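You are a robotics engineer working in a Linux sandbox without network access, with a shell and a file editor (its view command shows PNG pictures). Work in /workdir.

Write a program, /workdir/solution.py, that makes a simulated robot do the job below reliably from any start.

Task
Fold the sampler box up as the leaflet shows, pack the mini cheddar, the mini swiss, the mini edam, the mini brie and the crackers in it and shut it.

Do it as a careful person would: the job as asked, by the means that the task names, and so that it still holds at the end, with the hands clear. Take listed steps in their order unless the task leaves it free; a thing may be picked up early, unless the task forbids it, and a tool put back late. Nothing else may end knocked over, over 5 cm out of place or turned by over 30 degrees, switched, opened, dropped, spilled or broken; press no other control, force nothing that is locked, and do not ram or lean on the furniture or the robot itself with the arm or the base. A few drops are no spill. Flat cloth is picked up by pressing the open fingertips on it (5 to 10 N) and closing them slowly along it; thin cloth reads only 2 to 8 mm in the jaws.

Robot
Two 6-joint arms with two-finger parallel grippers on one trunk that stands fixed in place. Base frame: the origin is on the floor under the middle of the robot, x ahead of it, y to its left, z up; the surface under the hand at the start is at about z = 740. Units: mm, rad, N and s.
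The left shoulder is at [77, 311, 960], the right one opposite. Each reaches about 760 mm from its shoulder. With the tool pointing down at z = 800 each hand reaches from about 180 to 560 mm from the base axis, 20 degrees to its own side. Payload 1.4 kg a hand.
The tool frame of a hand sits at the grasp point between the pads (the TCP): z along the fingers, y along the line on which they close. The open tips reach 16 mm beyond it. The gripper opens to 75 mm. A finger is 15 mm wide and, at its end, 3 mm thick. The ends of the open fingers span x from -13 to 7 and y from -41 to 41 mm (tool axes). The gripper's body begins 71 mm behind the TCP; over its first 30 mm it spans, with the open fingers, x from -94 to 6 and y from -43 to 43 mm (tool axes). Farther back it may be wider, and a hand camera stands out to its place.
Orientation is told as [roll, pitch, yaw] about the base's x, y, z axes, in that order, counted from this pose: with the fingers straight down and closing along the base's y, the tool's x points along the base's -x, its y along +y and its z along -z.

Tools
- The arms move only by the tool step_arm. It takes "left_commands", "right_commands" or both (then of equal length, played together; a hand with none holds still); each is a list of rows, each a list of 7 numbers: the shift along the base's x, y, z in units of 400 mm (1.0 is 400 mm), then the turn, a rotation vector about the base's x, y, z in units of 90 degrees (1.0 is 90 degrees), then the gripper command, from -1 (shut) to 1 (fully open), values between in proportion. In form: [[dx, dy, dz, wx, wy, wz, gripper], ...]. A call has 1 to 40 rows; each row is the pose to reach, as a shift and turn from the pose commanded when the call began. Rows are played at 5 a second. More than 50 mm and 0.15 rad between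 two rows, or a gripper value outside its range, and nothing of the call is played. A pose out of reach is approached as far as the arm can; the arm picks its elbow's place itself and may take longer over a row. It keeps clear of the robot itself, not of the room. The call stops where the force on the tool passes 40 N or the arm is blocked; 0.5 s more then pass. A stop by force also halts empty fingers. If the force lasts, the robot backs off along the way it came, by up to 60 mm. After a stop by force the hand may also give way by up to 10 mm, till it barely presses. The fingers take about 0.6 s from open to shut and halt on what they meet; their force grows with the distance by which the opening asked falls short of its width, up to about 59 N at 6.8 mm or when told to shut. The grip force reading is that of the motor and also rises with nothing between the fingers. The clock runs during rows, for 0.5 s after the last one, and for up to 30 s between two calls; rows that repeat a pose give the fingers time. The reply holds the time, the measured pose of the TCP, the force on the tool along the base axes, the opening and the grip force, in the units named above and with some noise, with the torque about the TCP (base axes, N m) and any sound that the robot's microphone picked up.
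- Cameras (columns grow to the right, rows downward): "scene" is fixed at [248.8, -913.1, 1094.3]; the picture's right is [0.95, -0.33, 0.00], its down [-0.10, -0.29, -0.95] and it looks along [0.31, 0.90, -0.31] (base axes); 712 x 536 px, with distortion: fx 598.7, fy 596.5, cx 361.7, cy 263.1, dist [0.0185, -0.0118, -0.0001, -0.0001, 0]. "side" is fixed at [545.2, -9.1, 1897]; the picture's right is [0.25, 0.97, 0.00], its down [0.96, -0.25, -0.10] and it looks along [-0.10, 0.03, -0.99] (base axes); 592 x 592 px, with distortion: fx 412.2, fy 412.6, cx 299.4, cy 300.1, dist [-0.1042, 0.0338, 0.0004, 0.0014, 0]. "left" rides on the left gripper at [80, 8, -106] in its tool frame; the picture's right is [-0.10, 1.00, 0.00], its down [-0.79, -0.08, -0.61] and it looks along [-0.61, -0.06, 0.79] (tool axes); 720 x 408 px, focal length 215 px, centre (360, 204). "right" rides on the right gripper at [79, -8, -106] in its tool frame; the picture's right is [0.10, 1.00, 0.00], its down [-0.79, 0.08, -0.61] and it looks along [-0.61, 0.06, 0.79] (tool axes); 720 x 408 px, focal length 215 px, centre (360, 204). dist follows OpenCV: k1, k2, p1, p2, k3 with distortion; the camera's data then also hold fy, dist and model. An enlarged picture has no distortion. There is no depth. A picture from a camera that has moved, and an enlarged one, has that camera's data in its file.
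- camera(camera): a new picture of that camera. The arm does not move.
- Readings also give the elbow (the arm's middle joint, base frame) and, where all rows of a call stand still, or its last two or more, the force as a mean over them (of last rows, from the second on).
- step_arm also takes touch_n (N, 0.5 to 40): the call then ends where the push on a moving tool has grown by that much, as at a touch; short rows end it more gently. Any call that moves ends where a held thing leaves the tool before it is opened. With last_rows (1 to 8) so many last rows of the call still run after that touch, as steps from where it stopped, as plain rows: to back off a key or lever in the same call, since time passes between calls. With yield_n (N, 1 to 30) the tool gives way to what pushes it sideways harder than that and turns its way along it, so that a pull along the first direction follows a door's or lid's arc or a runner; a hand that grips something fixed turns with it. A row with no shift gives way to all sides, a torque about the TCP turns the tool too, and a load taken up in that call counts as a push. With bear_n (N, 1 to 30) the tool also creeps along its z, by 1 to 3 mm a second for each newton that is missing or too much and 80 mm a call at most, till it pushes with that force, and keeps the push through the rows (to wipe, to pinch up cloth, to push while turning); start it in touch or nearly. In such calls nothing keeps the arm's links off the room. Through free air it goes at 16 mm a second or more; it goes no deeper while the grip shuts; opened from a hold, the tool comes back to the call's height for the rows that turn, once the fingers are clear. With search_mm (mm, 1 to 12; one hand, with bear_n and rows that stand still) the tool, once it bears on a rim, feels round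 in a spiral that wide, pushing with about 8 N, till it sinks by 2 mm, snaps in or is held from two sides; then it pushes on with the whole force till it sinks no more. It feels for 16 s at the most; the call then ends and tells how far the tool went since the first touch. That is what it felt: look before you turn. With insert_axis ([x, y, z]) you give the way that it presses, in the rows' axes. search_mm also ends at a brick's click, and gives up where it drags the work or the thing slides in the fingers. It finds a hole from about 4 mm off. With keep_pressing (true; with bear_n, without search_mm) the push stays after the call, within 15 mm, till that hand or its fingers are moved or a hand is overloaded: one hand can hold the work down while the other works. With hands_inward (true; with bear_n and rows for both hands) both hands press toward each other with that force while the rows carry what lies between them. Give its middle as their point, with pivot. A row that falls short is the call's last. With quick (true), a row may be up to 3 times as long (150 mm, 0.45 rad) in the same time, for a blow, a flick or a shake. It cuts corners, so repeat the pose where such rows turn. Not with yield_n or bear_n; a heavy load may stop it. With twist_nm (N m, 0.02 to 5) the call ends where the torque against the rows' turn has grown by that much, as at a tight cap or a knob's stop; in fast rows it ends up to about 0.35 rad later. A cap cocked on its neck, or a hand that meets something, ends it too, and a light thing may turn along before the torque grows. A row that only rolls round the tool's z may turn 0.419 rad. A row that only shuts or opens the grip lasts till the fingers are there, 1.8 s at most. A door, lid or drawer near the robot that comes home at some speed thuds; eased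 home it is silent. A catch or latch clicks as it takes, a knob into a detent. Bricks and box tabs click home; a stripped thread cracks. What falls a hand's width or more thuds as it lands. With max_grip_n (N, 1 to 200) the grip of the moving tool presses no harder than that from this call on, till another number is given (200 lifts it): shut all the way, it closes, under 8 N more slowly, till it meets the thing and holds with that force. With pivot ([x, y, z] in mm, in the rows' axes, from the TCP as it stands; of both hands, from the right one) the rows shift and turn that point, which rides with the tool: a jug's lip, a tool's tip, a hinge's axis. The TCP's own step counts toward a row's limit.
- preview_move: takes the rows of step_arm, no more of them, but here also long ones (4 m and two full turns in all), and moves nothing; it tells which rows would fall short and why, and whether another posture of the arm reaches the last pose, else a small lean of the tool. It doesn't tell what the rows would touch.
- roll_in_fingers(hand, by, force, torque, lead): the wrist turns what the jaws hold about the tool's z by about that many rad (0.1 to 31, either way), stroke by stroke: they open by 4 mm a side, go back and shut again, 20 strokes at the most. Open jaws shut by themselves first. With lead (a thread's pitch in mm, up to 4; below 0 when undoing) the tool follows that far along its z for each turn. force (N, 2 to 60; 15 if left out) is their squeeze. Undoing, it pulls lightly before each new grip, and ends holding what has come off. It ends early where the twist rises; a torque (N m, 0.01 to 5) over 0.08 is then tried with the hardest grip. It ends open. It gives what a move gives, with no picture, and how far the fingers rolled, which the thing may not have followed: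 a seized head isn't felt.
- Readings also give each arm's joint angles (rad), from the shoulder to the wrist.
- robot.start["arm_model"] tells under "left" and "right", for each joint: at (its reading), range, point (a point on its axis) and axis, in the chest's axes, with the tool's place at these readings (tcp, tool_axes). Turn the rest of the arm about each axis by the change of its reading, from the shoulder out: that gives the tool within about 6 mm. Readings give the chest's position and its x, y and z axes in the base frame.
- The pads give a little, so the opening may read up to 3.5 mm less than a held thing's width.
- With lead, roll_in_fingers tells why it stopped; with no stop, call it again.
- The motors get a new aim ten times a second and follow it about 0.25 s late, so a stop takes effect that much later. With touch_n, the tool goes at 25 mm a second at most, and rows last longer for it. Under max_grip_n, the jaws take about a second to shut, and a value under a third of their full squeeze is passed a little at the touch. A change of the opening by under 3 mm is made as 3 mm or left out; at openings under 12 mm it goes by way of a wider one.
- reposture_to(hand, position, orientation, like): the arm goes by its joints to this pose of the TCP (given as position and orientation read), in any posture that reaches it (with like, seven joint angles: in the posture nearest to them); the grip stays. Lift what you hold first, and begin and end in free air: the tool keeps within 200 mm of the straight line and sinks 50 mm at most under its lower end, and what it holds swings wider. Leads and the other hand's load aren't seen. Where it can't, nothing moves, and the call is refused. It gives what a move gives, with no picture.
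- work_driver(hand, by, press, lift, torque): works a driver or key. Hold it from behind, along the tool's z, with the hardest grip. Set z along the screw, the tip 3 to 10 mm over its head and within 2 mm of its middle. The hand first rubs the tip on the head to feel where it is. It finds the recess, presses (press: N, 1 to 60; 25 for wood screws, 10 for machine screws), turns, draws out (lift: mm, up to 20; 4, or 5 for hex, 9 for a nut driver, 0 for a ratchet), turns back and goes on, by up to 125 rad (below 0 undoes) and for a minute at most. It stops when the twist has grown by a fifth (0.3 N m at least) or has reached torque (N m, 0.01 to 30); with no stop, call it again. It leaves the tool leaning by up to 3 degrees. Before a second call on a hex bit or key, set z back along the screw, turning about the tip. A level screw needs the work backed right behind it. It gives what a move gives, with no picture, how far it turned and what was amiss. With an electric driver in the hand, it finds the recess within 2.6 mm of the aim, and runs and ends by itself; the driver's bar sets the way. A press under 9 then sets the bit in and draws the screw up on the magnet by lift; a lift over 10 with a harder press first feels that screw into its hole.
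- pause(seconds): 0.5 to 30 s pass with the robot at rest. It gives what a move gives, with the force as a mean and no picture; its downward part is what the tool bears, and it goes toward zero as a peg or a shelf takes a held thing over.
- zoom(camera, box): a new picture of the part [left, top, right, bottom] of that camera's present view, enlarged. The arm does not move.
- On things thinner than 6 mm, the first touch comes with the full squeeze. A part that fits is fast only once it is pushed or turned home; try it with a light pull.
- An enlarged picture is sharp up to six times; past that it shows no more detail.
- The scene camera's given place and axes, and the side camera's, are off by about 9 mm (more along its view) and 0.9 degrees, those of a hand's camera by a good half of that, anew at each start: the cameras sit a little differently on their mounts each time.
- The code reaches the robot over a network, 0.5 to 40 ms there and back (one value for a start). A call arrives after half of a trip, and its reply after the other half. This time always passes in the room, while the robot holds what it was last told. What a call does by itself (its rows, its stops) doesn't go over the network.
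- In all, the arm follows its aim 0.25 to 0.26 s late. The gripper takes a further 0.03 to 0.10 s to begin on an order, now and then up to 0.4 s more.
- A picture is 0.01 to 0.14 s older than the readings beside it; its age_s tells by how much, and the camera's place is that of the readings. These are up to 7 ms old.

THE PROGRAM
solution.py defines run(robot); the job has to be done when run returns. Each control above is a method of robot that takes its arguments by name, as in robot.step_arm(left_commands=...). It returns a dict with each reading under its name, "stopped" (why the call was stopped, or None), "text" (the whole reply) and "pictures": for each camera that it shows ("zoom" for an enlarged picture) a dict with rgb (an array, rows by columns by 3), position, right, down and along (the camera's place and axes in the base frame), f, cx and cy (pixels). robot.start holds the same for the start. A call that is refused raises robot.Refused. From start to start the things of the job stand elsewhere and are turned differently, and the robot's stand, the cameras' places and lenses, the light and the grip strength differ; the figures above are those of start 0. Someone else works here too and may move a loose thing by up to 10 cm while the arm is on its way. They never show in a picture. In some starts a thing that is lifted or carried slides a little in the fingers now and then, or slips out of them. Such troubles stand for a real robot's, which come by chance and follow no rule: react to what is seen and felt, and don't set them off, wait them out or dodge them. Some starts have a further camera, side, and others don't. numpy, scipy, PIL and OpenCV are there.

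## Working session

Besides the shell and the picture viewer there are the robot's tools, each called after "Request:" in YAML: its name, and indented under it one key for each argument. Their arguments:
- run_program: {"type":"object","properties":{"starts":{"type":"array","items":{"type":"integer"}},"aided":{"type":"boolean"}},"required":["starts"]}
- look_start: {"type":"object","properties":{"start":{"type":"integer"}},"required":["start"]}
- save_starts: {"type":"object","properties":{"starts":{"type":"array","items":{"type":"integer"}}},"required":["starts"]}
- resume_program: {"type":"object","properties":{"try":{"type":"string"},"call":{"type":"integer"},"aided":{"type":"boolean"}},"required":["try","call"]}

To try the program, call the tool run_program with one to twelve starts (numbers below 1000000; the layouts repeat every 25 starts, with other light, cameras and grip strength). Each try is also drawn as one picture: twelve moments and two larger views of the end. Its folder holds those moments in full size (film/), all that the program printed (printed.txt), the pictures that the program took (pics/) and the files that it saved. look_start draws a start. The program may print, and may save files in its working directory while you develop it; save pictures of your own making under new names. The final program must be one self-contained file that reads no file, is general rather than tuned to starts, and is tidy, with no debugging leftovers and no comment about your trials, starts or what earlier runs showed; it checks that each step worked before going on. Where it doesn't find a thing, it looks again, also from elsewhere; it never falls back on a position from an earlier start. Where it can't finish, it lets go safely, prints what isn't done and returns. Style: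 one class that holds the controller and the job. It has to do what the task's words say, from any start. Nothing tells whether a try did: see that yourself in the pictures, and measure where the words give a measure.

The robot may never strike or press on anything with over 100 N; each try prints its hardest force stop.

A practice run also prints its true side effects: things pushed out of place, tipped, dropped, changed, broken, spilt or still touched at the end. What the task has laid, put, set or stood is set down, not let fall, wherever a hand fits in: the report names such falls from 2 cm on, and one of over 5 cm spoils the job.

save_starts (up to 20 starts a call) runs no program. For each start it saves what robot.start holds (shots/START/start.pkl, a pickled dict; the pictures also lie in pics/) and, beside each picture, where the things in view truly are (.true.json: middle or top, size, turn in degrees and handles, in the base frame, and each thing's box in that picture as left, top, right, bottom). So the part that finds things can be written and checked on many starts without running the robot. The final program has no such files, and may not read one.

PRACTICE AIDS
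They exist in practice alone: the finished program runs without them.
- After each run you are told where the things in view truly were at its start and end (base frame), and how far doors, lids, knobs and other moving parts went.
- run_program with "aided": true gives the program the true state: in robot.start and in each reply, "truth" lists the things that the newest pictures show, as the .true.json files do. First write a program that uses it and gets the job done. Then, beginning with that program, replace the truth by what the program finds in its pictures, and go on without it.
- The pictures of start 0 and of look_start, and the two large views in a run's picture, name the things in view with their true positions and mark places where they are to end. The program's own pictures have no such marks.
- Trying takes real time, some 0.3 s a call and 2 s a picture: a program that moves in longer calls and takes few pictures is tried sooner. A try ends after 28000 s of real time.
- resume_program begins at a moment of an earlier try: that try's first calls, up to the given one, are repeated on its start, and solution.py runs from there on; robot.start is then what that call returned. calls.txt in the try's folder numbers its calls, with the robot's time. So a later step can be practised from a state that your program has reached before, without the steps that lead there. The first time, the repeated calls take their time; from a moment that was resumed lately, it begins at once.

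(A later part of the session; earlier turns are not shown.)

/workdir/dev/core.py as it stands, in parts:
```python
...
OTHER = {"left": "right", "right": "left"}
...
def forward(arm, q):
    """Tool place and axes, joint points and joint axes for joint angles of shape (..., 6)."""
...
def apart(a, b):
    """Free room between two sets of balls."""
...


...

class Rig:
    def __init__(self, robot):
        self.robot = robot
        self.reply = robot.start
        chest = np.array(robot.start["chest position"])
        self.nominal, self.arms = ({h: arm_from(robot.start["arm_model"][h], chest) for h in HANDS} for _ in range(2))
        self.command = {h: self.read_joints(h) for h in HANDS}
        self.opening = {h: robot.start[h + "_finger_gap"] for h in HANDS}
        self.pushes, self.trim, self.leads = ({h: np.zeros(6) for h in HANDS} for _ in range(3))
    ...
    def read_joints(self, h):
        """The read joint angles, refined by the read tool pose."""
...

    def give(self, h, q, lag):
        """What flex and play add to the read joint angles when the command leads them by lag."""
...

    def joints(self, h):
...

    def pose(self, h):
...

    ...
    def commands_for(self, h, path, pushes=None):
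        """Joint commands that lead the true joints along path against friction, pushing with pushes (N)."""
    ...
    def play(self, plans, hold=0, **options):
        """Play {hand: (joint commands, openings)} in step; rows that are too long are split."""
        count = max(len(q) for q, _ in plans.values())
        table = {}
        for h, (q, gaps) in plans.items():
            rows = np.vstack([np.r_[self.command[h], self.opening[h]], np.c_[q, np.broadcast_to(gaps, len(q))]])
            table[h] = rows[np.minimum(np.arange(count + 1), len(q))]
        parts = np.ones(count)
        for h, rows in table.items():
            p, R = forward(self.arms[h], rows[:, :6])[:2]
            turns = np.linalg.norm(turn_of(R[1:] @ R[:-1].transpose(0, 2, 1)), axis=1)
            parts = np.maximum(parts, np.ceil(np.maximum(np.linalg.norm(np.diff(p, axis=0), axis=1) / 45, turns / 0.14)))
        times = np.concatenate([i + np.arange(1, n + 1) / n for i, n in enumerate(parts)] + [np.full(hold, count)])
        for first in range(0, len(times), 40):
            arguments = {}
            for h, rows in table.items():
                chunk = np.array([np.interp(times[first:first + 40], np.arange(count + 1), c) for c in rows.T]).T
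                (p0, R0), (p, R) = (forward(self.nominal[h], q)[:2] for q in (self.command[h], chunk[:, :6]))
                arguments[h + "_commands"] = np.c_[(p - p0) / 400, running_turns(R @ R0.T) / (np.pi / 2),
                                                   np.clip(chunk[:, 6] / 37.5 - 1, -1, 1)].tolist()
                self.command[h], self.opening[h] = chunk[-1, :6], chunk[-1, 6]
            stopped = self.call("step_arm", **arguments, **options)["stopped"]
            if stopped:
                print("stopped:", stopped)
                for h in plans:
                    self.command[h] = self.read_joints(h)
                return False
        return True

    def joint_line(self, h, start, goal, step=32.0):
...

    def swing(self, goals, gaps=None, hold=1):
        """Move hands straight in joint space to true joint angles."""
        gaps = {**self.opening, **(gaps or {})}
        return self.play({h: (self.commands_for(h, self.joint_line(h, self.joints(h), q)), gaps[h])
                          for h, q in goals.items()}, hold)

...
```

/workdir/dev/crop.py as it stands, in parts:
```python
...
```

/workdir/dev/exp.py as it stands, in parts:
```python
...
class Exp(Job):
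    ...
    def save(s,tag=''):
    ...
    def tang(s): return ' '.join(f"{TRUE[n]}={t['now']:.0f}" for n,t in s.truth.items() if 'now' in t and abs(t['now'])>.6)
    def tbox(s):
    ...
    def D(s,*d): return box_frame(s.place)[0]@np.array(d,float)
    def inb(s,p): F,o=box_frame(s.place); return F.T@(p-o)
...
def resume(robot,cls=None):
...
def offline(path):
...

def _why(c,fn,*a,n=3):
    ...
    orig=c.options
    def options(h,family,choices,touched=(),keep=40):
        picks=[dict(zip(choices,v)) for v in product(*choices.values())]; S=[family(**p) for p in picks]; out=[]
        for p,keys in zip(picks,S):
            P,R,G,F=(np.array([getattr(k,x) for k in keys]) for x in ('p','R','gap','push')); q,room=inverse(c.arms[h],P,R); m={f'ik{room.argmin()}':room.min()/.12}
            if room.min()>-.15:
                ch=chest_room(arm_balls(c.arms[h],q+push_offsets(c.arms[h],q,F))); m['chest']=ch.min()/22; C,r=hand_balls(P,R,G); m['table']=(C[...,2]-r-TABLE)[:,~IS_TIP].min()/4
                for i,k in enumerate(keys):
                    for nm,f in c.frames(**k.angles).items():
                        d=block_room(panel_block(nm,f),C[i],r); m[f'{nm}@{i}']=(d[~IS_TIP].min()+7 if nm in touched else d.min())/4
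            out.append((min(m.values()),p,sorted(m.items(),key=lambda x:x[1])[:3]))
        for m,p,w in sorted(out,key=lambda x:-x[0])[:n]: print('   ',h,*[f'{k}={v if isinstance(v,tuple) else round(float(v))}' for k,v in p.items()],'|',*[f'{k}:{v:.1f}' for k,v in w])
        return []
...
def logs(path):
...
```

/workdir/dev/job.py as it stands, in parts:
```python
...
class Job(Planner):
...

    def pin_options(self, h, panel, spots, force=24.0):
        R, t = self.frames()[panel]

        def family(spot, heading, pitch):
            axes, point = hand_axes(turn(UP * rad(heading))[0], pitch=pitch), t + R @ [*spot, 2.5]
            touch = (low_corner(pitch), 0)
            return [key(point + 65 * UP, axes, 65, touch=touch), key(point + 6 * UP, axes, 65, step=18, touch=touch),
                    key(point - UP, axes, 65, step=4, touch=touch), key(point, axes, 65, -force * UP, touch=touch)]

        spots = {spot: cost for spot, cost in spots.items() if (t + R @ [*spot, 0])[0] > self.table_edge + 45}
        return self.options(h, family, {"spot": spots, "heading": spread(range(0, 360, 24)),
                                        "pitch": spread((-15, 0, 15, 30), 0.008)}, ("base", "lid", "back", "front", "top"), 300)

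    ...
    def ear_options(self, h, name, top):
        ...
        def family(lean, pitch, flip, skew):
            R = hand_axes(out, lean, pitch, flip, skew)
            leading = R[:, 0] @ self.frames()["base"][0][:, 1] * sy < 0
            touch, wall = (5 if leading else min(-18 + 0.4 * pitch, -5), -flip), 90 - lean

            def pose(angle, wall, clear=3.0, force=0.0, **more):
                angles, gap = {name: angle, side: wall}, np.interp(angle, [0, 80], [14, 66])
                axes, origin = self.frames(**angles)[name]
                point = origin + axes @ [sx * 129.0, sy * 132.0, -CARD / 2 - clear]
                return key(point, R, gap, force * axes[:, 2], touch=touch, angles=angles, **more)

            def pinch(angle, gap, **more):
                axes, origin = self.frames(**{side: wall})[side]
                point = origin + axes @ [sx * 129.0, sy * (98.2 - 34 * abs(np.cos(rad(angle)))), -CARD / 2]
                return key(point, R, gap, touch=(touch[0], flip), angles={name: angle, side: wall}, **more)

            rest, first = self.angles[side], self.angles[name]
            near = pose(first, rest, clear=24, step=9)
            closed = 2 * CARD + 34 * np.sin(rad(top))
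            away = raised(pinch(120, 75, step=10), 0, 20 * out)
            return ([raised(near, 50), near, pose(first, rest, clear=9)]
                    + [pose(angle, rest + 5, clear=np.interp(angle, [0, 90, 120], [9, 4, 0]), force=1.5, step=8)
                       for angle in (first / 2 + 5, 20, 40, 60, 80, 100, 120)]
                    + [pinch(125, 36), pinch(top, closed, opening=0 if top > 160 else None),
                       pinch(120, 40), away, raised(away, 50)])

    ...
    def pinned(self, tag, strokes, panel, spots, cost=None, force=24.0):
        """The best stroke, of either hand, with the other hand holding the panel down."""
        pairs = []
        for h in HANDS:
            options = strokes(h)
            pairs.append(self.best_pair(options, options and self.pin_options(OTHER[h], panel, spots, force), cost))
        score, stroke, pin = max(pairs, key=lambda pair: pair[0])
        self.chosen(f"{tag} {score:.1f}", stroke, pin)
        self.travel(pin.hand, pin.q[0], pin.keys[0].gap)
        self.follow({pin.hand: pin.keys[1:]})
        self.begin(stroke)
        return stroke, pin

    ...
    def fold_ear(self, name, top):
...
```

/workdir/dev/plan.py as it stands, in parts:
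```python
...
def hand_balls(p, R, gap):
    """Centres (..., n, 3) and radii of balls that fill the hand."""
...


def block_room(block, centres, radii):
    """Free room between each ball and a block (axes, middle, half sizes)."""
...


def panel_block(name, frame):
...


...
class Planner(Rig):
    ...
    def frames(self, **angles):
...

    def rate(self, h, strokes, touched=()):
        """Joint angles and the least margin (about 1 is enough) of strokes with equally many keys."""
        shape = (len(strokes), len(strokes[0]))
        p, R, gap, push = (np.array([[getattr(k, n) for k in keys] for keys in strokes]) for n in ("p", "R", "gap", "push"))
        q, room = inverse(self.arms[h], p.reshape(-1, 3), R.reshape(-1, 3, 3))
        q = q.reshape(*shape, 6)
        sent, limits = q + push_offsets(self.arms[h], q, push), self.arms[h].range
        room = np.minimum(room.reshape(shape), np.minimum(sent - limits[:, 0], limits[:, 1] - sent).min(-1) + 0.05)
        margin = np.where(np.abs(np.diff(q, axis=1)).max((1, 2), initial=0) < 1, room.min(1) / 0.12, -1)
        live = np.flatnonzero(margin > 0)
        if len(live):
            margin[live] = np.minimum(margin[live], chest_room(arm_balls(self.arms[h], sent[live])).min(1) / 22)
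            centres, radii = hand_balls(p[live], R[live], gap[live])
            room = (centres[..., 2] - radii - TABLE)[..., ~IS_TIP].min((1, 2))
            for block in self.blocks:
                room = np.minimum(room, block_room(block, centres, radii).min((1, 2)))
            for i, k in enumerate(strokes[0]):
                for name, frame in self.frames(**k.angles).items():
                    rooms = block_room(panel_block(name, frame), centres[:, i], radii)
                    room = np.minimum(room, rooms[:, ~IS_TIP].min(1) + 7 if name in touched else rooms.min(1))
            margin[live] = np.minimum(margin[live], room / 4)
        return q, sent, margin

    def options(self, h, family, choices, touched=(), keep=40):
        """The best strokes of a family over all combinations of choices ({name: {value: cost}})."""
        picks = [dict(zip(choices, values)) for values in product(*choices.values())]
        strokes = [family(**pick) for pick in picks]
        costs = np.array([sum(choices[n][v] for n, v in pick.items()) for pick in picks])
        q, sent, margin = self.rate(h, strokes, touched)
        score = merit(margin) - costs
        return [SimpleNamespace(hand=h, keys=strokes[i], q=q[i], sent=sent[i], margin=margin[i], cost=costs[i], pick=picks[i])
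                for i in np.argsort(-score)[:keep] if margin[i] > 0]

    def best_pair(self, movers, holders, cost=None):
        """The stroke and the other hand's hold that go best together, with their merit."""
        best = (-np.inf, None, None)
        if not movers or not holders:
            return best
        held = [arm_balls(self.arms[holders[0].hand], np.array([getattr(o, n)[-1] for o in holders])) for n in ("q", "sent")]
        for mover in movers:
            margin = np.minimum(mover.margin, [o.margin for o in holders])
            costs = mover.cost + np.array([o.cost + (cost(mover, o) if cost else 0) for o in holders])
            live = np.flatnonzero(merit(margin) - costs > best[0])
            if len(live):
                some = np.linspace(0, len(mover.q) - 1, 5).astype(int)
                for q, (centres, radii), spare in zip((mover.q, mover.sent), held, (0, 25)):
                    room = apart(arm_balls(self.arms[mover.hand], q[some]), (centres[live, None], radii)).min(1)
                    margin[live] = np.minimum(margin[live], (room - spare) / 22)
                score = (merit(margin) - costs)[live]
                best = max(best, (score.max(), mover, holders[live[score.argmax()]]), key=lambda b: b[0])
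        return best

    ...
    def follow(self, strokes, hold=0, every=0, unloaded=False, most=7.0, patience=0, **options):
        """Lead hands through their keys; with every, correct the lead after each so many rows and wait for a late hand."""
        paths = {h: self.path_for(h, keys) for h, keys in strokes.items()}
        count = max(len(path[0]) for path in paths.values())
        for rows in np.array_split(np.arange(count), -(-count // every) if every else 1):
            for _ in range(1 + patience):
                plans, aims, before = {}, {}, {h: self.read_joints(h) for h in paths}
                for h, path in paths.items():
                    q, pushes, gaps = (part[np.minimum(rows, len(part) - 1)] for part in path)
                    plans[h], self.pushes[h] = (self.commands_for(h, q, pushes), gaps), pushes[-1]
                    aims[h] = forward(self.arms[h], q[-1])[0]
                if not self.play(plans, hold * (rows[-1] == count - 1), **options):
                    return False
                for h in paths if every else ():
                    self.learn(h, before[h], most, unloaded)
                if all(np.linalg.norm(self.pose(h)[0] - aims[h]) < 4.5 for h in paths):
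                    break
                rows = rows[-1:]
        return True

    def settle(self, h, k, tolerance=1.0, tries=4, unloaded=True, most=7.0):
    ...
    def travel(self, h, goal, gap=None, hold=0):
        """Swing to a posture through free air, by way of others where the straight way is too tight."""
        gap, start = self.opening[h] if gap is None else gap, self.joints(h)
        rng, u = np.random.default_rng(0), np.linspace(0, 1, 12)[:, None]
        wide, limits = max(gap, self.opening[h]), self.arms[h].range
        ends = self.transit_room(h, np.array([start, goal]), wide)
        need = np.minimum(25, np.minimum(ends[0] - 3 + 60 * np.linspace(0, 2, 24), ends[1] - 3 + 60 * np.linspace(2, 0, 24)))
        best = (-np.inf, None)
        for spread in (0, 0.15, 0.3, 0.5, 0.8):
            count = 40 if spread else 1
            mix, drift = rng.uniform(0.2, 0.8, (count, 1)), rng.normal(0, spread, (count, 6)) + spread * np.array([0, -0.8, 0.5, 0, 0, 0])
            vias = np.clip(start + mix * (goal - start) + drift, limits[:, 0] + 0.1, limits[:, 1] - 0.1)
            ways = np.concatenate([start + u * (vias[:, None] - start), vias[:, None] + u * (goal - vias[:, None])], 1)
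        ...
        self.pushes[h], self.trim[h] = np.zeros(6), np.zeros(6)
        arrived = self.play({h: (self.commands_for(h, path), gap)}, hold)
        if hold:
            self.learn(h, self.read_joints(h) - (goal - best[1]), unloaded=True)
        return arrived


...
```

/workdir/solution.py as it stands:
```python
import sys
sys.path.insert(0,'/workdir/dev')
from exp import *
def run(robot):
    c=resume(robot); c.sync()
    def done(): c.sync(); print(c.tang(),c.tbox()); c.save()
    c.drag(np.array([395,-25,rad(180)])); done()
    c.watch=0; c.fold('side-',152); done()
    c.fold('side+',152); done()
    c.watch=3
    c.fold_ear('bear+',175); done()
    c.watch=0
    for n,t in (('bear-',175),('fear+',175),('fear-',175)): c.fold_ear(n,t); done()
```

```bash
cd /workdir/dev; python3 tl.py 046 right 222 304 218 1 | cut -c1-230 | awk 'NR%1==0' | head -48
```

```text
224 23 [-80.6  28.9  73.1] [-155.    28.1   66.8] F [ 4.6  1.2 -0.1] trim [0. 0. 0. 0. 0. 0.] lag [-0.1  1.7 -1.4 -0.2 -0.9 -1.1] q [ 22.  61.  50.  62.  60. -65.]
226 3 [-79.4  35.8  44.8] [-153.7   35.7   37. ] F [-0.1 -0.4  0.9] trim [-0.4 -0.1 -0.3  0.6 -0.  -0.2] lag [-0.4  1.2  1.2 -1.3 -0.3 -0.9] q [ 22.  63.  53.  59.  60. -65.]
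228 2 [-82.   34.9  29.5] [-156.4   34.7   22.7] F [-0.3 -0.5  1.8] trim [-0.2 -0.5  0.  -0.3 -0.  -0.1] lag [-0.3  1.2  1.4 -1.6 -0.1  0.7] q [ 22.  63.  55.  55.  60. -65.]
230 3 [-82.   35.4  11.3] [-156.2   35.2    5.1] F [0.1 0.4 3.3] trim [-0.2 -0.6  0.3 -0.7 -0.  -0.1] lag [-0.3  1.8  0.2 -0.8 -0.1  0.5] q [ 22.  64.  57.  51.  60. -65.]
232 2 [-87.   33.4  12. ] [-161.4   33.3    6.4] F [4.1 1.5 1.5] trim [-0.2 -0.1 -0.6 -0.2 -0.  -0.1] lag [-0.2  1.4 -0.9  0.8 -0.1  0.3] q [ 22.  65.  56.  52.  60. -65.]
234 2 [-83.9  34.6  11.2] [-158.4   34.6    4.6] F [-5.8 -2.3  0.4] trim [-0.2 -0.3 -0.  -0.1 -0.  -0.1] lag [-0.2 -2.2  1.5  0.4 -0.   0.1] q [ 22.  65.  56.  52.  60. -65.]
236 2 [-82.8  35.5  10.9] [-157.2   35.6    4.3] F [-3.  -1.2 -0.6] trim [-0.2 -0.4  0.5 -0.3 -0.  -0.1] lag [-0.1 -2.   1.3 -1.  -0.   0.1] q [ 21.  65.  57.  52.  60. -65.]
238 9 [-62.8  37.7  40.2] [-132.7   38.3   34.8] F [-8.3 -1.  -2.8] trim [-0.2 -0.3  0.4 -0.3 -0.  -0.1] lag [ 1.3 -2.3  1.2  5.4 -1.5  1.9] q [ 22.  55.  68.  48.  60. -64.]
240 2 [-62.3  37.3  46. ] [-124.6   37.9   41.6] F [-8.3 -0.8 -1.6] trim [-0.2 -0.3  0.4 -0.3 -0.  -0.1] lag [ 1.3 -1.6  1.4  8.2 -2.5  2. ] q [ 22.  53.  70.  48.  60. -63.]
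242 2 [-52.4  37.3  54.7] [-101.7   37.7   49.4] F [-7.7 -1.1  1.7] trim [-0.   0.1 -0.2  0.8 -0.  -0.2] lag [ 1.5 -0.4  1.6  6.6 -3.2  1.9] q [ 23.  51.  73.  49.  60. -63.]
244 1 [-53.2  36.   51.4] [-102.5   36.    45.9] F [-0.2  2.6  1.1] trim [ 0.1  0.8 -0.4 -0.   0.5 -0.5] lag [ 1.5  2.4  0.4  5.5 -1.   0.3] q [ 23.  52.  72.  50.  60. -63.]
246 2 [-46.4  35.8  45.9] [-88.2  35.5  41.9] F [-8.  -0.4  0.4] trim [ 0.2  0.6  0.1 -1.2  1.  -0.6] lag [ 1.2 -0.1  1.4  7.1 -1.1  2.2] q [ 24.  49.  77.  46.  61. -63.]
248 1 [-47.2  35.8  47. ] [-89.   36.   42.4] F [-0.4  0.2  1.3] trim [-0.1  0.7 -0.8 -0.6  0.8 -0.5] lag [ 0.3  2.4  0.   7.8 -2.8  1.9] q [ 24.  50.  76.  47.  60. -62.]
250 1 [-46.7  36.3  46.4] [-88.4  36.1  41.8] F [-6.6 -2.   0.1] trim [-0.4  0.1 -0.6 -1.1  0.8 -0.7] lag [ 0.1 -1.1  2.   5.9 -2.3  0.4] q [ 24.  50.  76.  47.  60. -63.]
252 2 [-46.5  35.9  45.5] [-88.4  35.8  42.1] F [-7.8 -1.6  1.1] trim [-0.6 -0.3 -0.6 -1.6  0.8 -0.6] lag [ 1.1 -1.1  2.4  6.7 -0.4  2.5] q [ 24.  48.  80.  43.  60. -62.]
254 1 [-47.   35.6  45. ] [-88.9  35.5  42.1] F [-7.4 -2.5 -0.1] trim [-0.3 -0.7 -0.4 -0.9  0.9 -0.3] lag [ 1.2 -1.2  1.9  9.6 -0.5  2.7] q [ 24.  48.  80.  42.  61. -62.]
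256 1 [-46.5  35.5  47.8] [-88.6  35.7  44.7] F [-6.2  0.3 -3.7] trim [-0.2 -0.9 -0.8  0.4  0.9 -0. ] lag [ 1.2 -1.3  0.2  9.9 -2.6  2.5] q [ 24.  48.  80.  43.  61. -62.]
258 1 [-46.   35.9  47.7] [-88.1  36.1  45.3] F [-9.6 -0.4 -0.4] trim [-0.1 -1.  -0.6  0.9  0.7 -0.1] lag [ 1.5 -0.9  2.1  9.6 -2.7  2.6] q [ 24.  47.  82.  41.  61. -62.]
260 1 [-46.5  35.4  48.2] [-88.6  35.6  45.8] F [-3.8  1.2  0. ] trim [ 0.2 -0.9 -0.7  2.2  0.4 -0. ] lag [ 1.7  2.3  0.2 12.2 -2.9  2.6] q [ 24.  47.  82.  41.  61. -62.]
262 1 [-46.3  35.3  48.1] [-88.7  35.5  45.6] F [-5.6  2.1 -0.2] trim [ 0.4 -0.8 -0.7  3.3  0.1  0. ] lag [ 1.9  2.2  0.8 13.  -3.1  2.7] q [ 24.  47.  81.  42.  61. -62.]
264 2 [-42.2  36.5  47.9] [-84.5  36.6  45.8] F [-11.4  -0.6   1.1] trim [ 0.6 -0.8 -0.2  4.3 -0.2  0.1] lag [ 2.1 -0.2  2.7 11.5 -3.1  2.9] q [ 24.  46.  84.  40.  61. -62.]
266 1 [-42.7  36.2  48.2] [-85.   36.2  46.3] F [-7.   2.5  4.9] trim [ 0.9 -0.4 -0.2  4.9 -0.5  0.4] lag [ 2.3  3.4  2.2 14.  -3.4  3.2] q [ 24.  45.  84.  40.  61. -62.]
268 1 [-42.4  36.1  48.5] [-84.7  36.4  45.9] F [-5.9  3.9  3.7] trim [ 1.1  0.  -0.6  5.8 -0.8  0.7] lag [ 2.5  3.1  1.6 13.3 -3.7  3.2] q [ 24.  46.  83.  41.  61. -62.]
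270 2 [-42.3  35.9  47.4] [-84.9  36.1  46.2] F [-12.6   1.6   4.7] trim [ 1.4 -0.1  0.5  5.5 -1.2  0.8] lag [ 3.1  1.6  4.5 14.5 -4.   3.9] q [ 24.  45.  86.  38.  62. -62.]
272 1 [-42.   35.8  46.9] [-84.6  35.9  45.8] F [-12.5   3.4  11.6] trim [ 1.8  0.5  1.   6.4 -1.7  1.1] lag [ 3.4  5.2  4.6 17.1 -4.8  4.2] q [ 24.  44.  86.  38.  62. -62.]
274 1 [-42.2  35.6  46.8] [-84.7  35.6  45.8] F [-12.    5.   13.6] trim [ 2.2  1.1  1.2  7.6 -2.4  1.5] lag [ 3.7  5.8  4.9 18.3 -5.5  4.6] q [ 25.  44.  86.  38.  62. -62.]
276 2 [-42.7  34.7  46.3] [-85.5  34.7  46.5] F [-17.3   2.8  14.6] trim [ 2.5  1.6  1.5  8.9 -3.2  1.9] lag [ 4.4  5.8  6.6 21.  -6.   5.7] q [ 25.  43.  88.  35.  62. -61.]
278 1 [-54.2  35.1  49.6] [-95.7  35.6  51.4] F [-1.9  1.9  2.2] trim [ 2.9  2.8  1.9 10.1 -4.2  2.3] lag [ 5.  10.1  7.2 24.9 -7.9  6.1] q [ 24.  43.  88.  33.  63. -61.]
280 10 [-2.5 38.9 17.9] [-43.5  39.   11.9] F [1.4 0.6 2. ] trim [ 2.9  2.8  1.9 10.1 -4.2  2.3] lag [ 3.6  7.8  7.2 20.5 -5.9  5.1] q [ 26.  46.  90.  38.  61. -60.]
282 12 [36.7 41.9 16.9] [-3.7 42.2  4.7] F [-10.3   0.5  10.6] trim [ 2.9  2.8  1.9 10.1 -4.2  2.3] lag [ 1.9  4.1  4.7 13.5 -3.   2.3] q [ 27.  47.  91.  44.  59. -59.]
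286 2 [52.3 46.8 20.4] [13.  47.4  5.6] F [-6.7 -0.1  7.1] trim [ 1.5  1.4  1.9  7.2 -3.4  1.8] lag [ 1.2  2.9  2.9  9.6 -1.   1.7] q [ 27.  47.  91.  48.  58. -59.]
288 2 [73.1 56.5 24.7] [35.6 57.9  6.7] F [ 0.1  1.1 -0.5] trim [ 0.8  0.9  1.2  5.2 -2.9  1.5] lag [-0.1  0.7  0.2  1.1 -0.3  0.7] q [ 27.  48.  91.  53.  58. -59.]
290 3 [31.6 43.8 24.5] [-7.7 44.9 11.4] F [ 0.4  0.4 -0.2] trim [-0.3 -0.2 -0.5 -0.6 -2.1  0.9] lag [-0.6 -1.7 -1.  -1.3  0.7 -0.8] q [ 26.  48.  88.  47.  58. -59.]
292 3 [-28.1  31.3  46.5] [-69.2  31.3  42.4] F [-1.  -0.9 -0.9] trim [-0.8 -1.7 -1.4 -4.4 -0.7 -0.5] lag [-0.5 -2.1 -0.9 -1.7  1.1 -0.8] q [ 25.  45.  85.  41.  59. -61.]
294 2 [-61.8  30.   62.1] [-103.2   30.    61.2] F [ 3.   0.3 -0.1] trim [-0.7 -1.6 -1.  -4.8  0.5 -0.7] lag [-0.4  1.5 -0.9  0.6  0.7 -0.8] q [ 24.  47.  79.  42.  60. -62.]
296 2 [-70.7  32.3  53.7] [-118.1   32.1   51.9] F [ 3.1  1.3 -0.1] trim [-0.5 -0.7 -0.5 -3.1  0.5 -0.5] lag [-0.6  1.7 -1.7  1.   0.7 -1. ] q [ 23.  51.  72.  46.  60. -63.]
298 3 [-75.6  33.6  67.7] [-126.    33.4   64.8] F [ 0.3 -0.4 -0.6] trim [-0.4 -0.3 -0.8 -1.2  0.1 -0.4] lag [-0.5 -1.9 -0.8  0.3 -0.7 -0.6] q [ 23.  53.  65.  53.  61. -64.]
300 2 [-69.1  35.   92.1] [-119.4   35.2   88. ] F [-0.   0.2 -0.6] trim [-0.2 -0.3 -0.  -0.7  0.1  0.1] lag [-0.2 -1.9 -1.6  1.1 -0.6  0.4] q [ 23.  51.  63.  58.  60. -63.]
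302 21 [114.6 427.2 232.3] [146.3 466.5 232. ] F [-2.2  0.5  0.5] trim [0. 0. 0. 0. 0. 0.] lag [ 0.2 -1.1  0.3  1.1  1.   1.4] q [-40.  10.  92.  79.  90.  -1.]
```

```bash
cd /workdir; ls runs/046_start22/film runs/046_start22/pics | head -40; python3 dev/crop.py 3 420 0.6 $(ls runs/046_start22/film/*.png | sed -n '8,13p')
```

```text
runs/046_start22/film:
00_182s.png
01_192s.png
02_192s.png
03_208s.png
04_220s.png
05_220s.png
06_233s.png
07_233s.png
08_246s.png
09_263s.png
10_263s.png
11_265s.png

runs/046_start22/pics:
234_zoom.json
234_zoom.png
235_zoom.json
235_zoom.png
251_zoom.json
251_zoom.png
320_zoom.json
320_zoom.png
321_zoom.json
321_zoom.png
```

View /workdir/runs/046_start22/film.png

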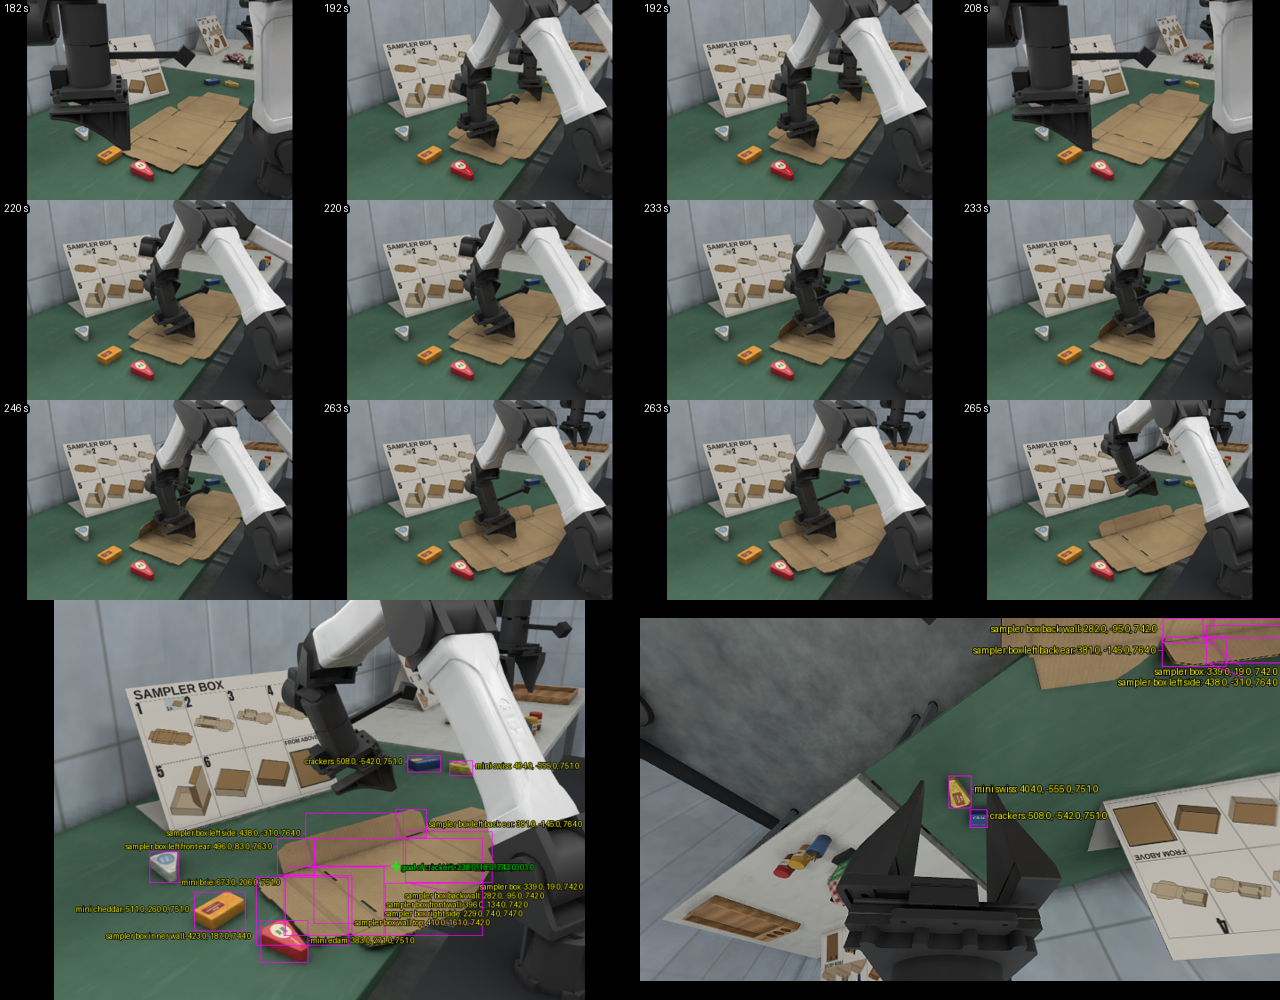

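```bash
cd /workdir/dev; python3 - <<'E'
from exp import *
c=offline('/workdir/runs/046_start22/state218.pkl'); L={l['n']:l for l in logs('/workdir/runs/046_start22/log.pkl')}
B={}
for h in HANDS:
    d=L[262][h]; q=d['q']+c.arms[h].offset+c.give(h,d['q'],d['cmd']-d['q']); p,R=forward(c.arms[h],q)[:2]; B[h]=hand_balls(p,R,np.array(d['gap'])); print(h,c.inb(p),c.D(1,0,0)@R)
for a in (90,100,110,130,150): print(a,block_room(panel_block('side-',c.frames(**{'side-':a})['side-']),*B['left']).min())
print(apart(B['left'],B['right']))
E
```

```text
left [ 24.2 -35.5  21.5] [0.6 0.8 0.2]
right [-68.2  43.   59.7] [0. 1. 0.]
90 16.498148187512264
100 7.559796416959069
110 -1.6174993997750189
130 -3.610944558519316
150 5.537180066678275
39.440587896769316
```

```bash
cd /workdir; python3 - <<'E'
s=open('dev/core.py').read()
s=s.replace('''                print("stopped:", stopped)
                for h in plans:
                    self.command[h] = self.read_joints(h)
                return False
        return True
''','''                for h in plans:
                    self.command[h] = self.read_joints(h)
                    self.pushes[h], self.trim[h] = np.zeros(6), np.zeros(6)
                raise Setback(stopped)
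''').replace("class Rig:",'''class Setback(Exception):
    """A step did not go as planned."""


class Rig:''').replace("        return self.play({h: (self.commands_for(h, self.joint_line(h, self.joints(h), q)), gaps[h])\n                          for h, q in goals.items()}, hold)","        self.play({h: (self.commands_for(h, self.joint_line(h, self.joints(h), q)), gaps[h]) for h, q in goals.items()}, hold)")
open('dev/core.py','w').write(s)
s=open('dev/plan.py').read()
s=s.replace('''                if not self.play(plans, hold * (rows[-1] == count - 1), **options):
                    return False
''','''                self.play(plans, hold * (rows[-1] == count - 1), **options)
''').replace('''                if all(np.linalg.norm(self.pose(h)[0] - aims[h]) < 4.5 for h in paths):
                    break
                rows = rows[-1:]
        return True
''','''                late = max(np.linalg.norm(self.pose(h)[0] - aims[h]) for h in paths)
                if late < 4.5:
                    break
                rows = rows[-1:]
            if patience and late > 18:
                raise Setback("the hand is held off its way")
''').replace("        arrived = self.play({h: (self.commands_for(h, path), gap)}, hold)","        self.play({h: (self.commands_for(h, path), gap)}, hold)").replace("        return arrived\n","")
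s=s.replace("def rate(self, h, strokes, touched=()):","def rate(self, h, strokes, touched=(), blocks=()):").replace("            for block in self.blocks:\n                room = np.minimum(room, block_room(block, centres, radii).min((1, 2)))","            for block in [*self.blocks, *blocks]:\n                room = np.minimum(room, block_room(block, centres, radii).min((1, 2)))")
s=s.replace("def options(self, h, family, choices, touched=(), keep=40):","def options(self, h, family, choices, touched=(), keep=40, blocks=()):").replace("self.rate(h, strokes, touched)","self.rate(h, strokes, touched, blocks)")
s=s.replace("    def best_pair(",'''    def swept(self, keys):
        """Blocks that fill the room which the panels pass through during a stroke."""
        last, blocks = self.frames(), []
        for k in keys:
            for name, frame in self.frames(**k.angles).items():
                if np.abs(frame[0] - last[name][0]).max() > 0.15:
                    R, middle, half = panel_block(name, frame)
                    blocks.append((R, middle, half + 4))
                    last[name] = frame
        return blocks

    def best_pair(''')
open('dev/plan.py','w').write(s)
s=open('dev/job.py').read()
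s=s.replace("def pin_options(self, h, panel, spots, force=24.0):","def pin_options(self, h, panel, spots, force, blocks):").replace('"front", "top"), 300)','"front", "top"), 300, blocks)').replace("self.pin_options(OTHER[h], panel, spots, force), cost)","self.pin_options(OTHER[h], panel, spots, force, self.swept(options[0].keys)), cost)")
open('dev/job.py','w').write(s)
s=open('dev/exp.py').read()
s=s.replace("def options(h,family,choices,touched=(),keep=40):","def options(h,family,choices,touched=(),keep=40,blocks=()):")
open('dev/exp.py','w').write(s)
E
sed -i '/c.drag/d' solution.py
```

```text
(no output)
```

Request:
resume_program:
  try: "046_start22"
  call: 218
  aided: true

```text
start 22: the program crashed; ended at 346 s after 181 calls; force stops 0; side effects: sampler is still touched; sampler right back ear is still touched; picture: runs/047_start22/film.png
truly, at the start (base frame, mm): sampler box middle [417.0, -21.0, 741.0], turned 174.0 degrees; mini cheddar middle [511.0, 260.0, 751.0], turned 85.0 degrees; sampler box inside top [417.0, -23.0, 743.0], turned 174.0 degrees; mini swiss middle [404.0, -555.0, 751.0], turned -16.0 degrees; mini edam middle [383.0, 271.0, 751.0], turned -17.0 degrees; mini brie middle [673.0, 206.0, 751.0], turned -32.0 degrees; crackers middle [508.0, -542.0, 751.0], turned 56.0 degrees; sampler box right front ear middle [307.0, 118.0, 741.0], turned to -0.0 degrees (shut 90.0, open 0.0); sampler box right side middle [294.0, -9.0, 741.0], turned to 0.0 degrees (shut 90.0, open 0.0); sampler box front wall middle [430.0, 107.0, 741.0], turned to -0.0 degrees (shut 90.0, open 0.0); sampler box wall top middle [432.0, 136.0, 741.0], turned to -0.0 degrees (shut 90.0, open 0.0); sampler box inner wall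 middle [435.0, 166.0, 741.0], turned to 0.0 degrees (shut 90.0, open 0.0); sampler box lid flap middle [380.0, -389.0, 741.0], turned to 0.0 degrees (shut 90.0, open 0.0); sampler box right back ear middle [282.0, -136.0, 741.0], turned to 0.0 degrees (shut 90.0, open 0.0); sampler box left front ear middle [552.0, 94.0, 741.0], turned to -0.0 degrees (shut 90.0, open 0.0); sampler box left side middle [539.0, -33.0, 741.0], turned to 0.0 degrees (shut 90.0, open 0.0)
truly, at the end (base frame, mm): sampler box middle [400.0, -22.0, 741.0], turned 178.0 degrees; mini cheddar middle [511.0, 260.0, 751.0], turned 85.0 degrees; sampler box inside top [400.0, -23.0, 743.0], turned 178.0 degrees; mini swiss middle [404.0, -555.0, 751.0], turned -16.0 degrees; mini edam middle [383.0, 271.0, 751.0], turned -17.0 degrees; mini brie middle [673.0, 206.0, 751.0], turned -32.0 degrees; crackers middle [508.0, -542.0, 751.0], turned 56.0 degrees; sampler box right back ear middle [318.0, -140.0, 767.0], turned to 37.1 degrees (shut 90.0, open 0.0); sampler box right side middle [305.0, -18.0, 768.0], turned to 93.2 degrees (shut 90.0, open 0.0); sampler box left side middle [497.0, -25.0, 768.0], turned to 88.2 degrees (shut 90.0, open 0.0); sampler box front wall middle [404.0, 106.0, 742.0], turned to 0.0 degrees (shut 90.0, open 0.0); sampler box back wall middle [395.0, -150.0, 741.0], turned to -0.0 degrees (shut 90.0, open 0.0); sampler box right lid wing middle [277.0, -272.0, 742.0], turned to 0.1 degrees (shut 90.0, open 0.0); sampler box wall top middle [405.0, 136.0, 742.0], turned to 1.1 degrees (shut 90.0, open 0.0); sampler box right front ear middle [293.0, 105.0, 769.0], turned to -34.5 degrees (shut 90.0, open 0.0); sampler box left front ear middle [518.0, 96.0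, 767.0], turned to -35.1 degrees (shut 90.0, open 0.0)
truly, parts that move: sampler box right front ear turns from 90 (shut) to 0 (open) degrees: -0 at the start, -71.1 to -0 on the way, -34.5 at the end; sampler box right side turns from 90 (shut) to 0 (open) degrees: 0 at the start, 0 to 158.4 on the way, 93.2 at the end; sampler box front wall turns from 90 (shut) to 0 (open) degrees: -0 at the start, -0 to -0 on the way, 0 at the end; sampler box wall top turns from 90 (shut) to 0 (open) degrees: -0 at the start, -0 to 1.1 on the way, 1.1 at the end; sampler box inner wall turns from 90 (shut) to 0 (open) degrees: 0 at the start, 0 to 4 on the way, 4 at the end; sampler box lid flap turns from 90 (shut) to 0 (open) degrees: 0 at the start, 0 to 14.2 on the way, 14.2 at the end; sampler box right back ear turns from 90 (shut) to 0 (open) degrees: 0 at the start, -71 to 37.1 on the way, 37.1 at the end; sampler box left front ear turns from 90 (shut) to 0 (open) degrees: -0 at the start, -74.1 to -0 on the way, -35.1 at the end
fold side- 2.4 right 1.1 {along: 0, flip: -1, skew: 0, lean: 5, pitch: 30} left 1.3 {spot: (55, -70), heading: 192, pitch: -15}
  settled [1.4 0.5 0.7]
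   {'side-': 152} miss [ 6.2 -0.5 -4.1] F [ 0.4  1.2 16.1] gap 41 fear-=-74 side-=160 bear-=-74 
side+=12 top=1 inner=4 flap=14 fear-=-35 side-=88 bear-=-35 box [397.0, -23.0, 742.0] 178.0 tilt 0
SAVED  306 t 265.7
fold side+ 2.4 left 1.0 {along: -80, flip: -1, skew: 0, lean: 15, pitch: 30} right 2.3 {spot: (10, 35), heading: 288, pitch: 0}
  settled [ 0.5 -0.2  0.4]
   {'side+': 152} miss [-0.5  1.6 -3.7] F [4.4 0.7 6.7] gap 41 fear+=-71 side+=158 bear+=-71 
fear+=-34 side+=86 top=1 inner=4 flap=14 bear+=-34 fear-=-35 side-=88 bear-=-35 box [397.0, -23.0, 742.0] 178.0 tilt 0
SAVED  369 t 321.9
ear bear+ 1.9 right 1.0 {lean: 0, pitch: 0, flip: -1, skew: 15} left 4.9 {spot: (0, -20), heading: 24, pitch: 30}
  settled [-0.7 -0.2 -0.3]
   {'bear+': 20, 'side+': 90} miss [-3.  -2.7  0.6] F [ 2.4  0.2 -0.2] gap 27 side+=89 bear+=23 
Traceback (most recent call last):
  File "solution.py", line 10, in run
    c.fold_ear('bear+',175); done()
    ~~~~~~~~~~^^^^^^^^^^^^^
  File "/workdir/dev/job.py", line 266, in fold_ear
    self.run_keys(stroke.hand, stroke.keys[2:-4], self.watch, every=2, patience=1, most=4)
    ~~~~~~~~~~~~~^^^^^^^^^^^^^^^^^^^^^^^^^^^^^^^^^^^^^^^^^^^^^^^^^^^^^^^^^^^^^^^^^^^^^^^^^
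  File "/workdir/dev/exp.py", line 43, in run_keys
    s.follow({h:keys[i:i+n]},hold=hold,**o)
    ~~~~~~~~^^^^^^^^^^^^^^^^^^^^^^^^^^^^^^^
  File "/workdir/dev/plan.py", line 183, in follow
    raise Setback("the hand is held off its way")
core.Setback: the hand is held off its way
```

```bash
cd /workdir/dev; python3 tl.py 047 right 375 400 369 | cut -c1-200; cd ..; ls runs/047_start22/pics | tail -8;  python3 dev/crop.py 2 640 1 $(ls runs/047_start22/pics/*.png | tail -2) $(ls runs/047_start22/film/*.png | tail -1)
```

```text
375 18 [142.  116.9  77.9] [155.6 120.5  78.1] F [-1.6 -0.7 -0.4] trim [0. 0. 0. 0. 0. 0.]
377 3 [140.7 117.6  50.2] [154.3 121.3  50.4] F [-0.4  0.7  2. ] trim [-0.2 -0.1 -0.5  0.2  0.2 -0.4]
379 3 [138.4 116.6  30.5] [152.  120.3  30.5] F [0.6 0.2 2.3] trim [-0.2 -0.1 -0.4 -0.4 -0.1 -0.3]
381 2 [128.3 120.9  32.6] [141.9 124.6  32.7] F [2.6 0.1 1. ] trim [-0.2 -0.1 -0.4 -0.4  0.1 -0.1]
383 2 [116.2 129.5  33.8] [129.9 133.   33.7] F [2.8 0.7 0.3] trim [-0.2 -0.2  0.1 -0.7  0.1 -0. ]
385 2 [ 96.9 133.   36. ] [116.1 138.2  35.4] F [ 1.9 -1.4  1.1] trim [-0.1 -0.1  0.  -0.5 -0.2 -0.3]
387 1 [ 97.8 134.6  33.5] [117.  139.8  33.2] F [1.  0.4 0.6] trim [-0.2  0.2  0.   0.4 -0.2 -0.4]
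389 1 [ 89.2 135.4  34.5] [115.3 142.3  34.2] F [ 2.4  0.2 -0.2] trim [-0.1  0.   0.   1.3 -0.2 -0.4]
393 2 [ 78.7 132.7  34.2] [129.1 146.4  36.2] F [3.4 3.4 2.3] trim [-0.1 -0.   0.   2.   0.4 -0.4]
395 1 [ 79.7 133.1  34.5] [130.  146.6  36.9] F [4.5 7.4 7. ] trim [ 0.3  0.3 -0.1 -0.   0.2  0.2]
397 1 [ 78.7 133.3  33.4] [142.1 148.8  38.5] F [ 6.6 11.7 13.4] trim [ 0.5  0.5 -0.  -2.5 -0.   0.5]
399 1 [ 79.3 133.9  33.1] [142.6 149.5  38.2] F [ 5.8 14.8 16.4] trim [ 1.3  1.1 -0.1 -6.  -1.   0.4]
394_zoom.json
394_zoom.png
412_zoom.json
412_zoom.png
434_zoom.json
434_zoom.png
435_zoom.json
435_zoom.png
```

View /workdir/dev/m.png

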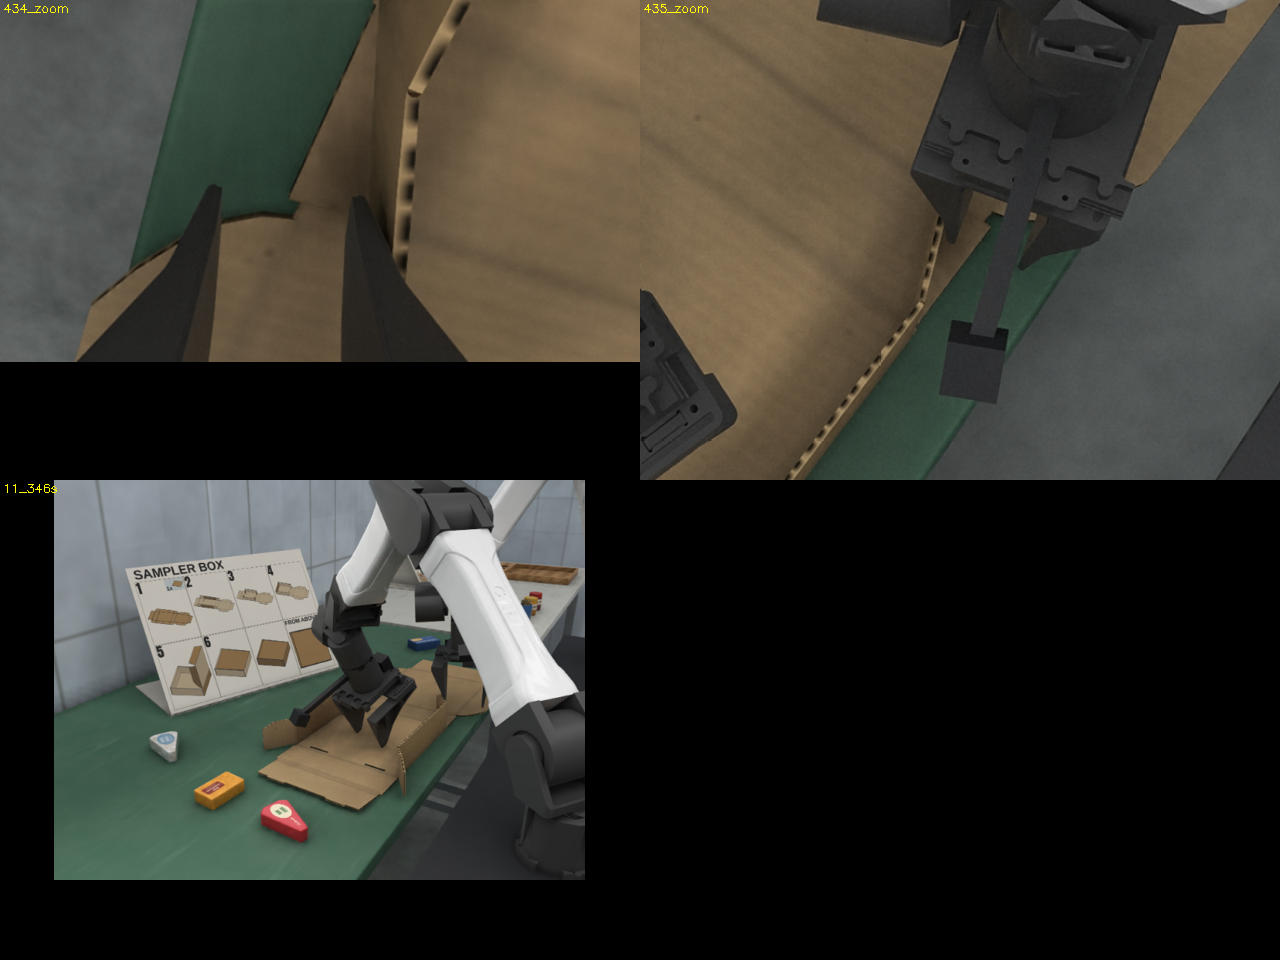

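```bash
cd /workdir; python3 - <<'E'
s=open('dev/job.py').read()
s=s.replace("""                angles, gap = {name: angle, side: wall}, np.interp(angle, [0, 80], [14, 66])""","""                angles, gap = {name: angle, side: wall}, np.interp(angle, [0, 90], [20, 58])""")
s=s.replace("point = origin + axes @ [sx * 129.0, sy * 132.0, -CARD / 2 - clear]","""point = origin + axes @ [sx * np.interp(angle, [10, 80], [120, 129]), sy * np.interp(angle, [25, 95], [148, 132]), -CARD / 2 - clear]""")
s=s.replace("pose(angle, rest + 5, clear=np.interp(angle, [0, 90, 120], [9, 4, 0]), force=1.5, step=8)","pose(angle, min(rest + 3, 88), clear=np.interp(angle, [0, 90, 120], [9, 4, 0]), force=1.2, step=7)")
s=s.replace("(first / 2 + 5, 20, 40, 60, 80, 100, 120)]","(first / 2 + 5, 15, 30, 45, 60, 80, 100, 120)]")
open('dev/job.py','w').write(s)
E
cat > solution.py <<'E'
import sys
sys.path.insert(0,'/workdir/dev')
from exp import *
def run(robot):
    c=resume(robot); c.sync()
    def done(): c.sync(); print(c.tang(),c.tbox()); c.save()
    c.watch=2
    c.fold_ear('bear+',175); done()
    c.watch=0
    for n,t in (('bear-',175),('fear+',175),('fear-',175)): c.fold_ear(n,t); done()
E
```

```text
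(no output)
```

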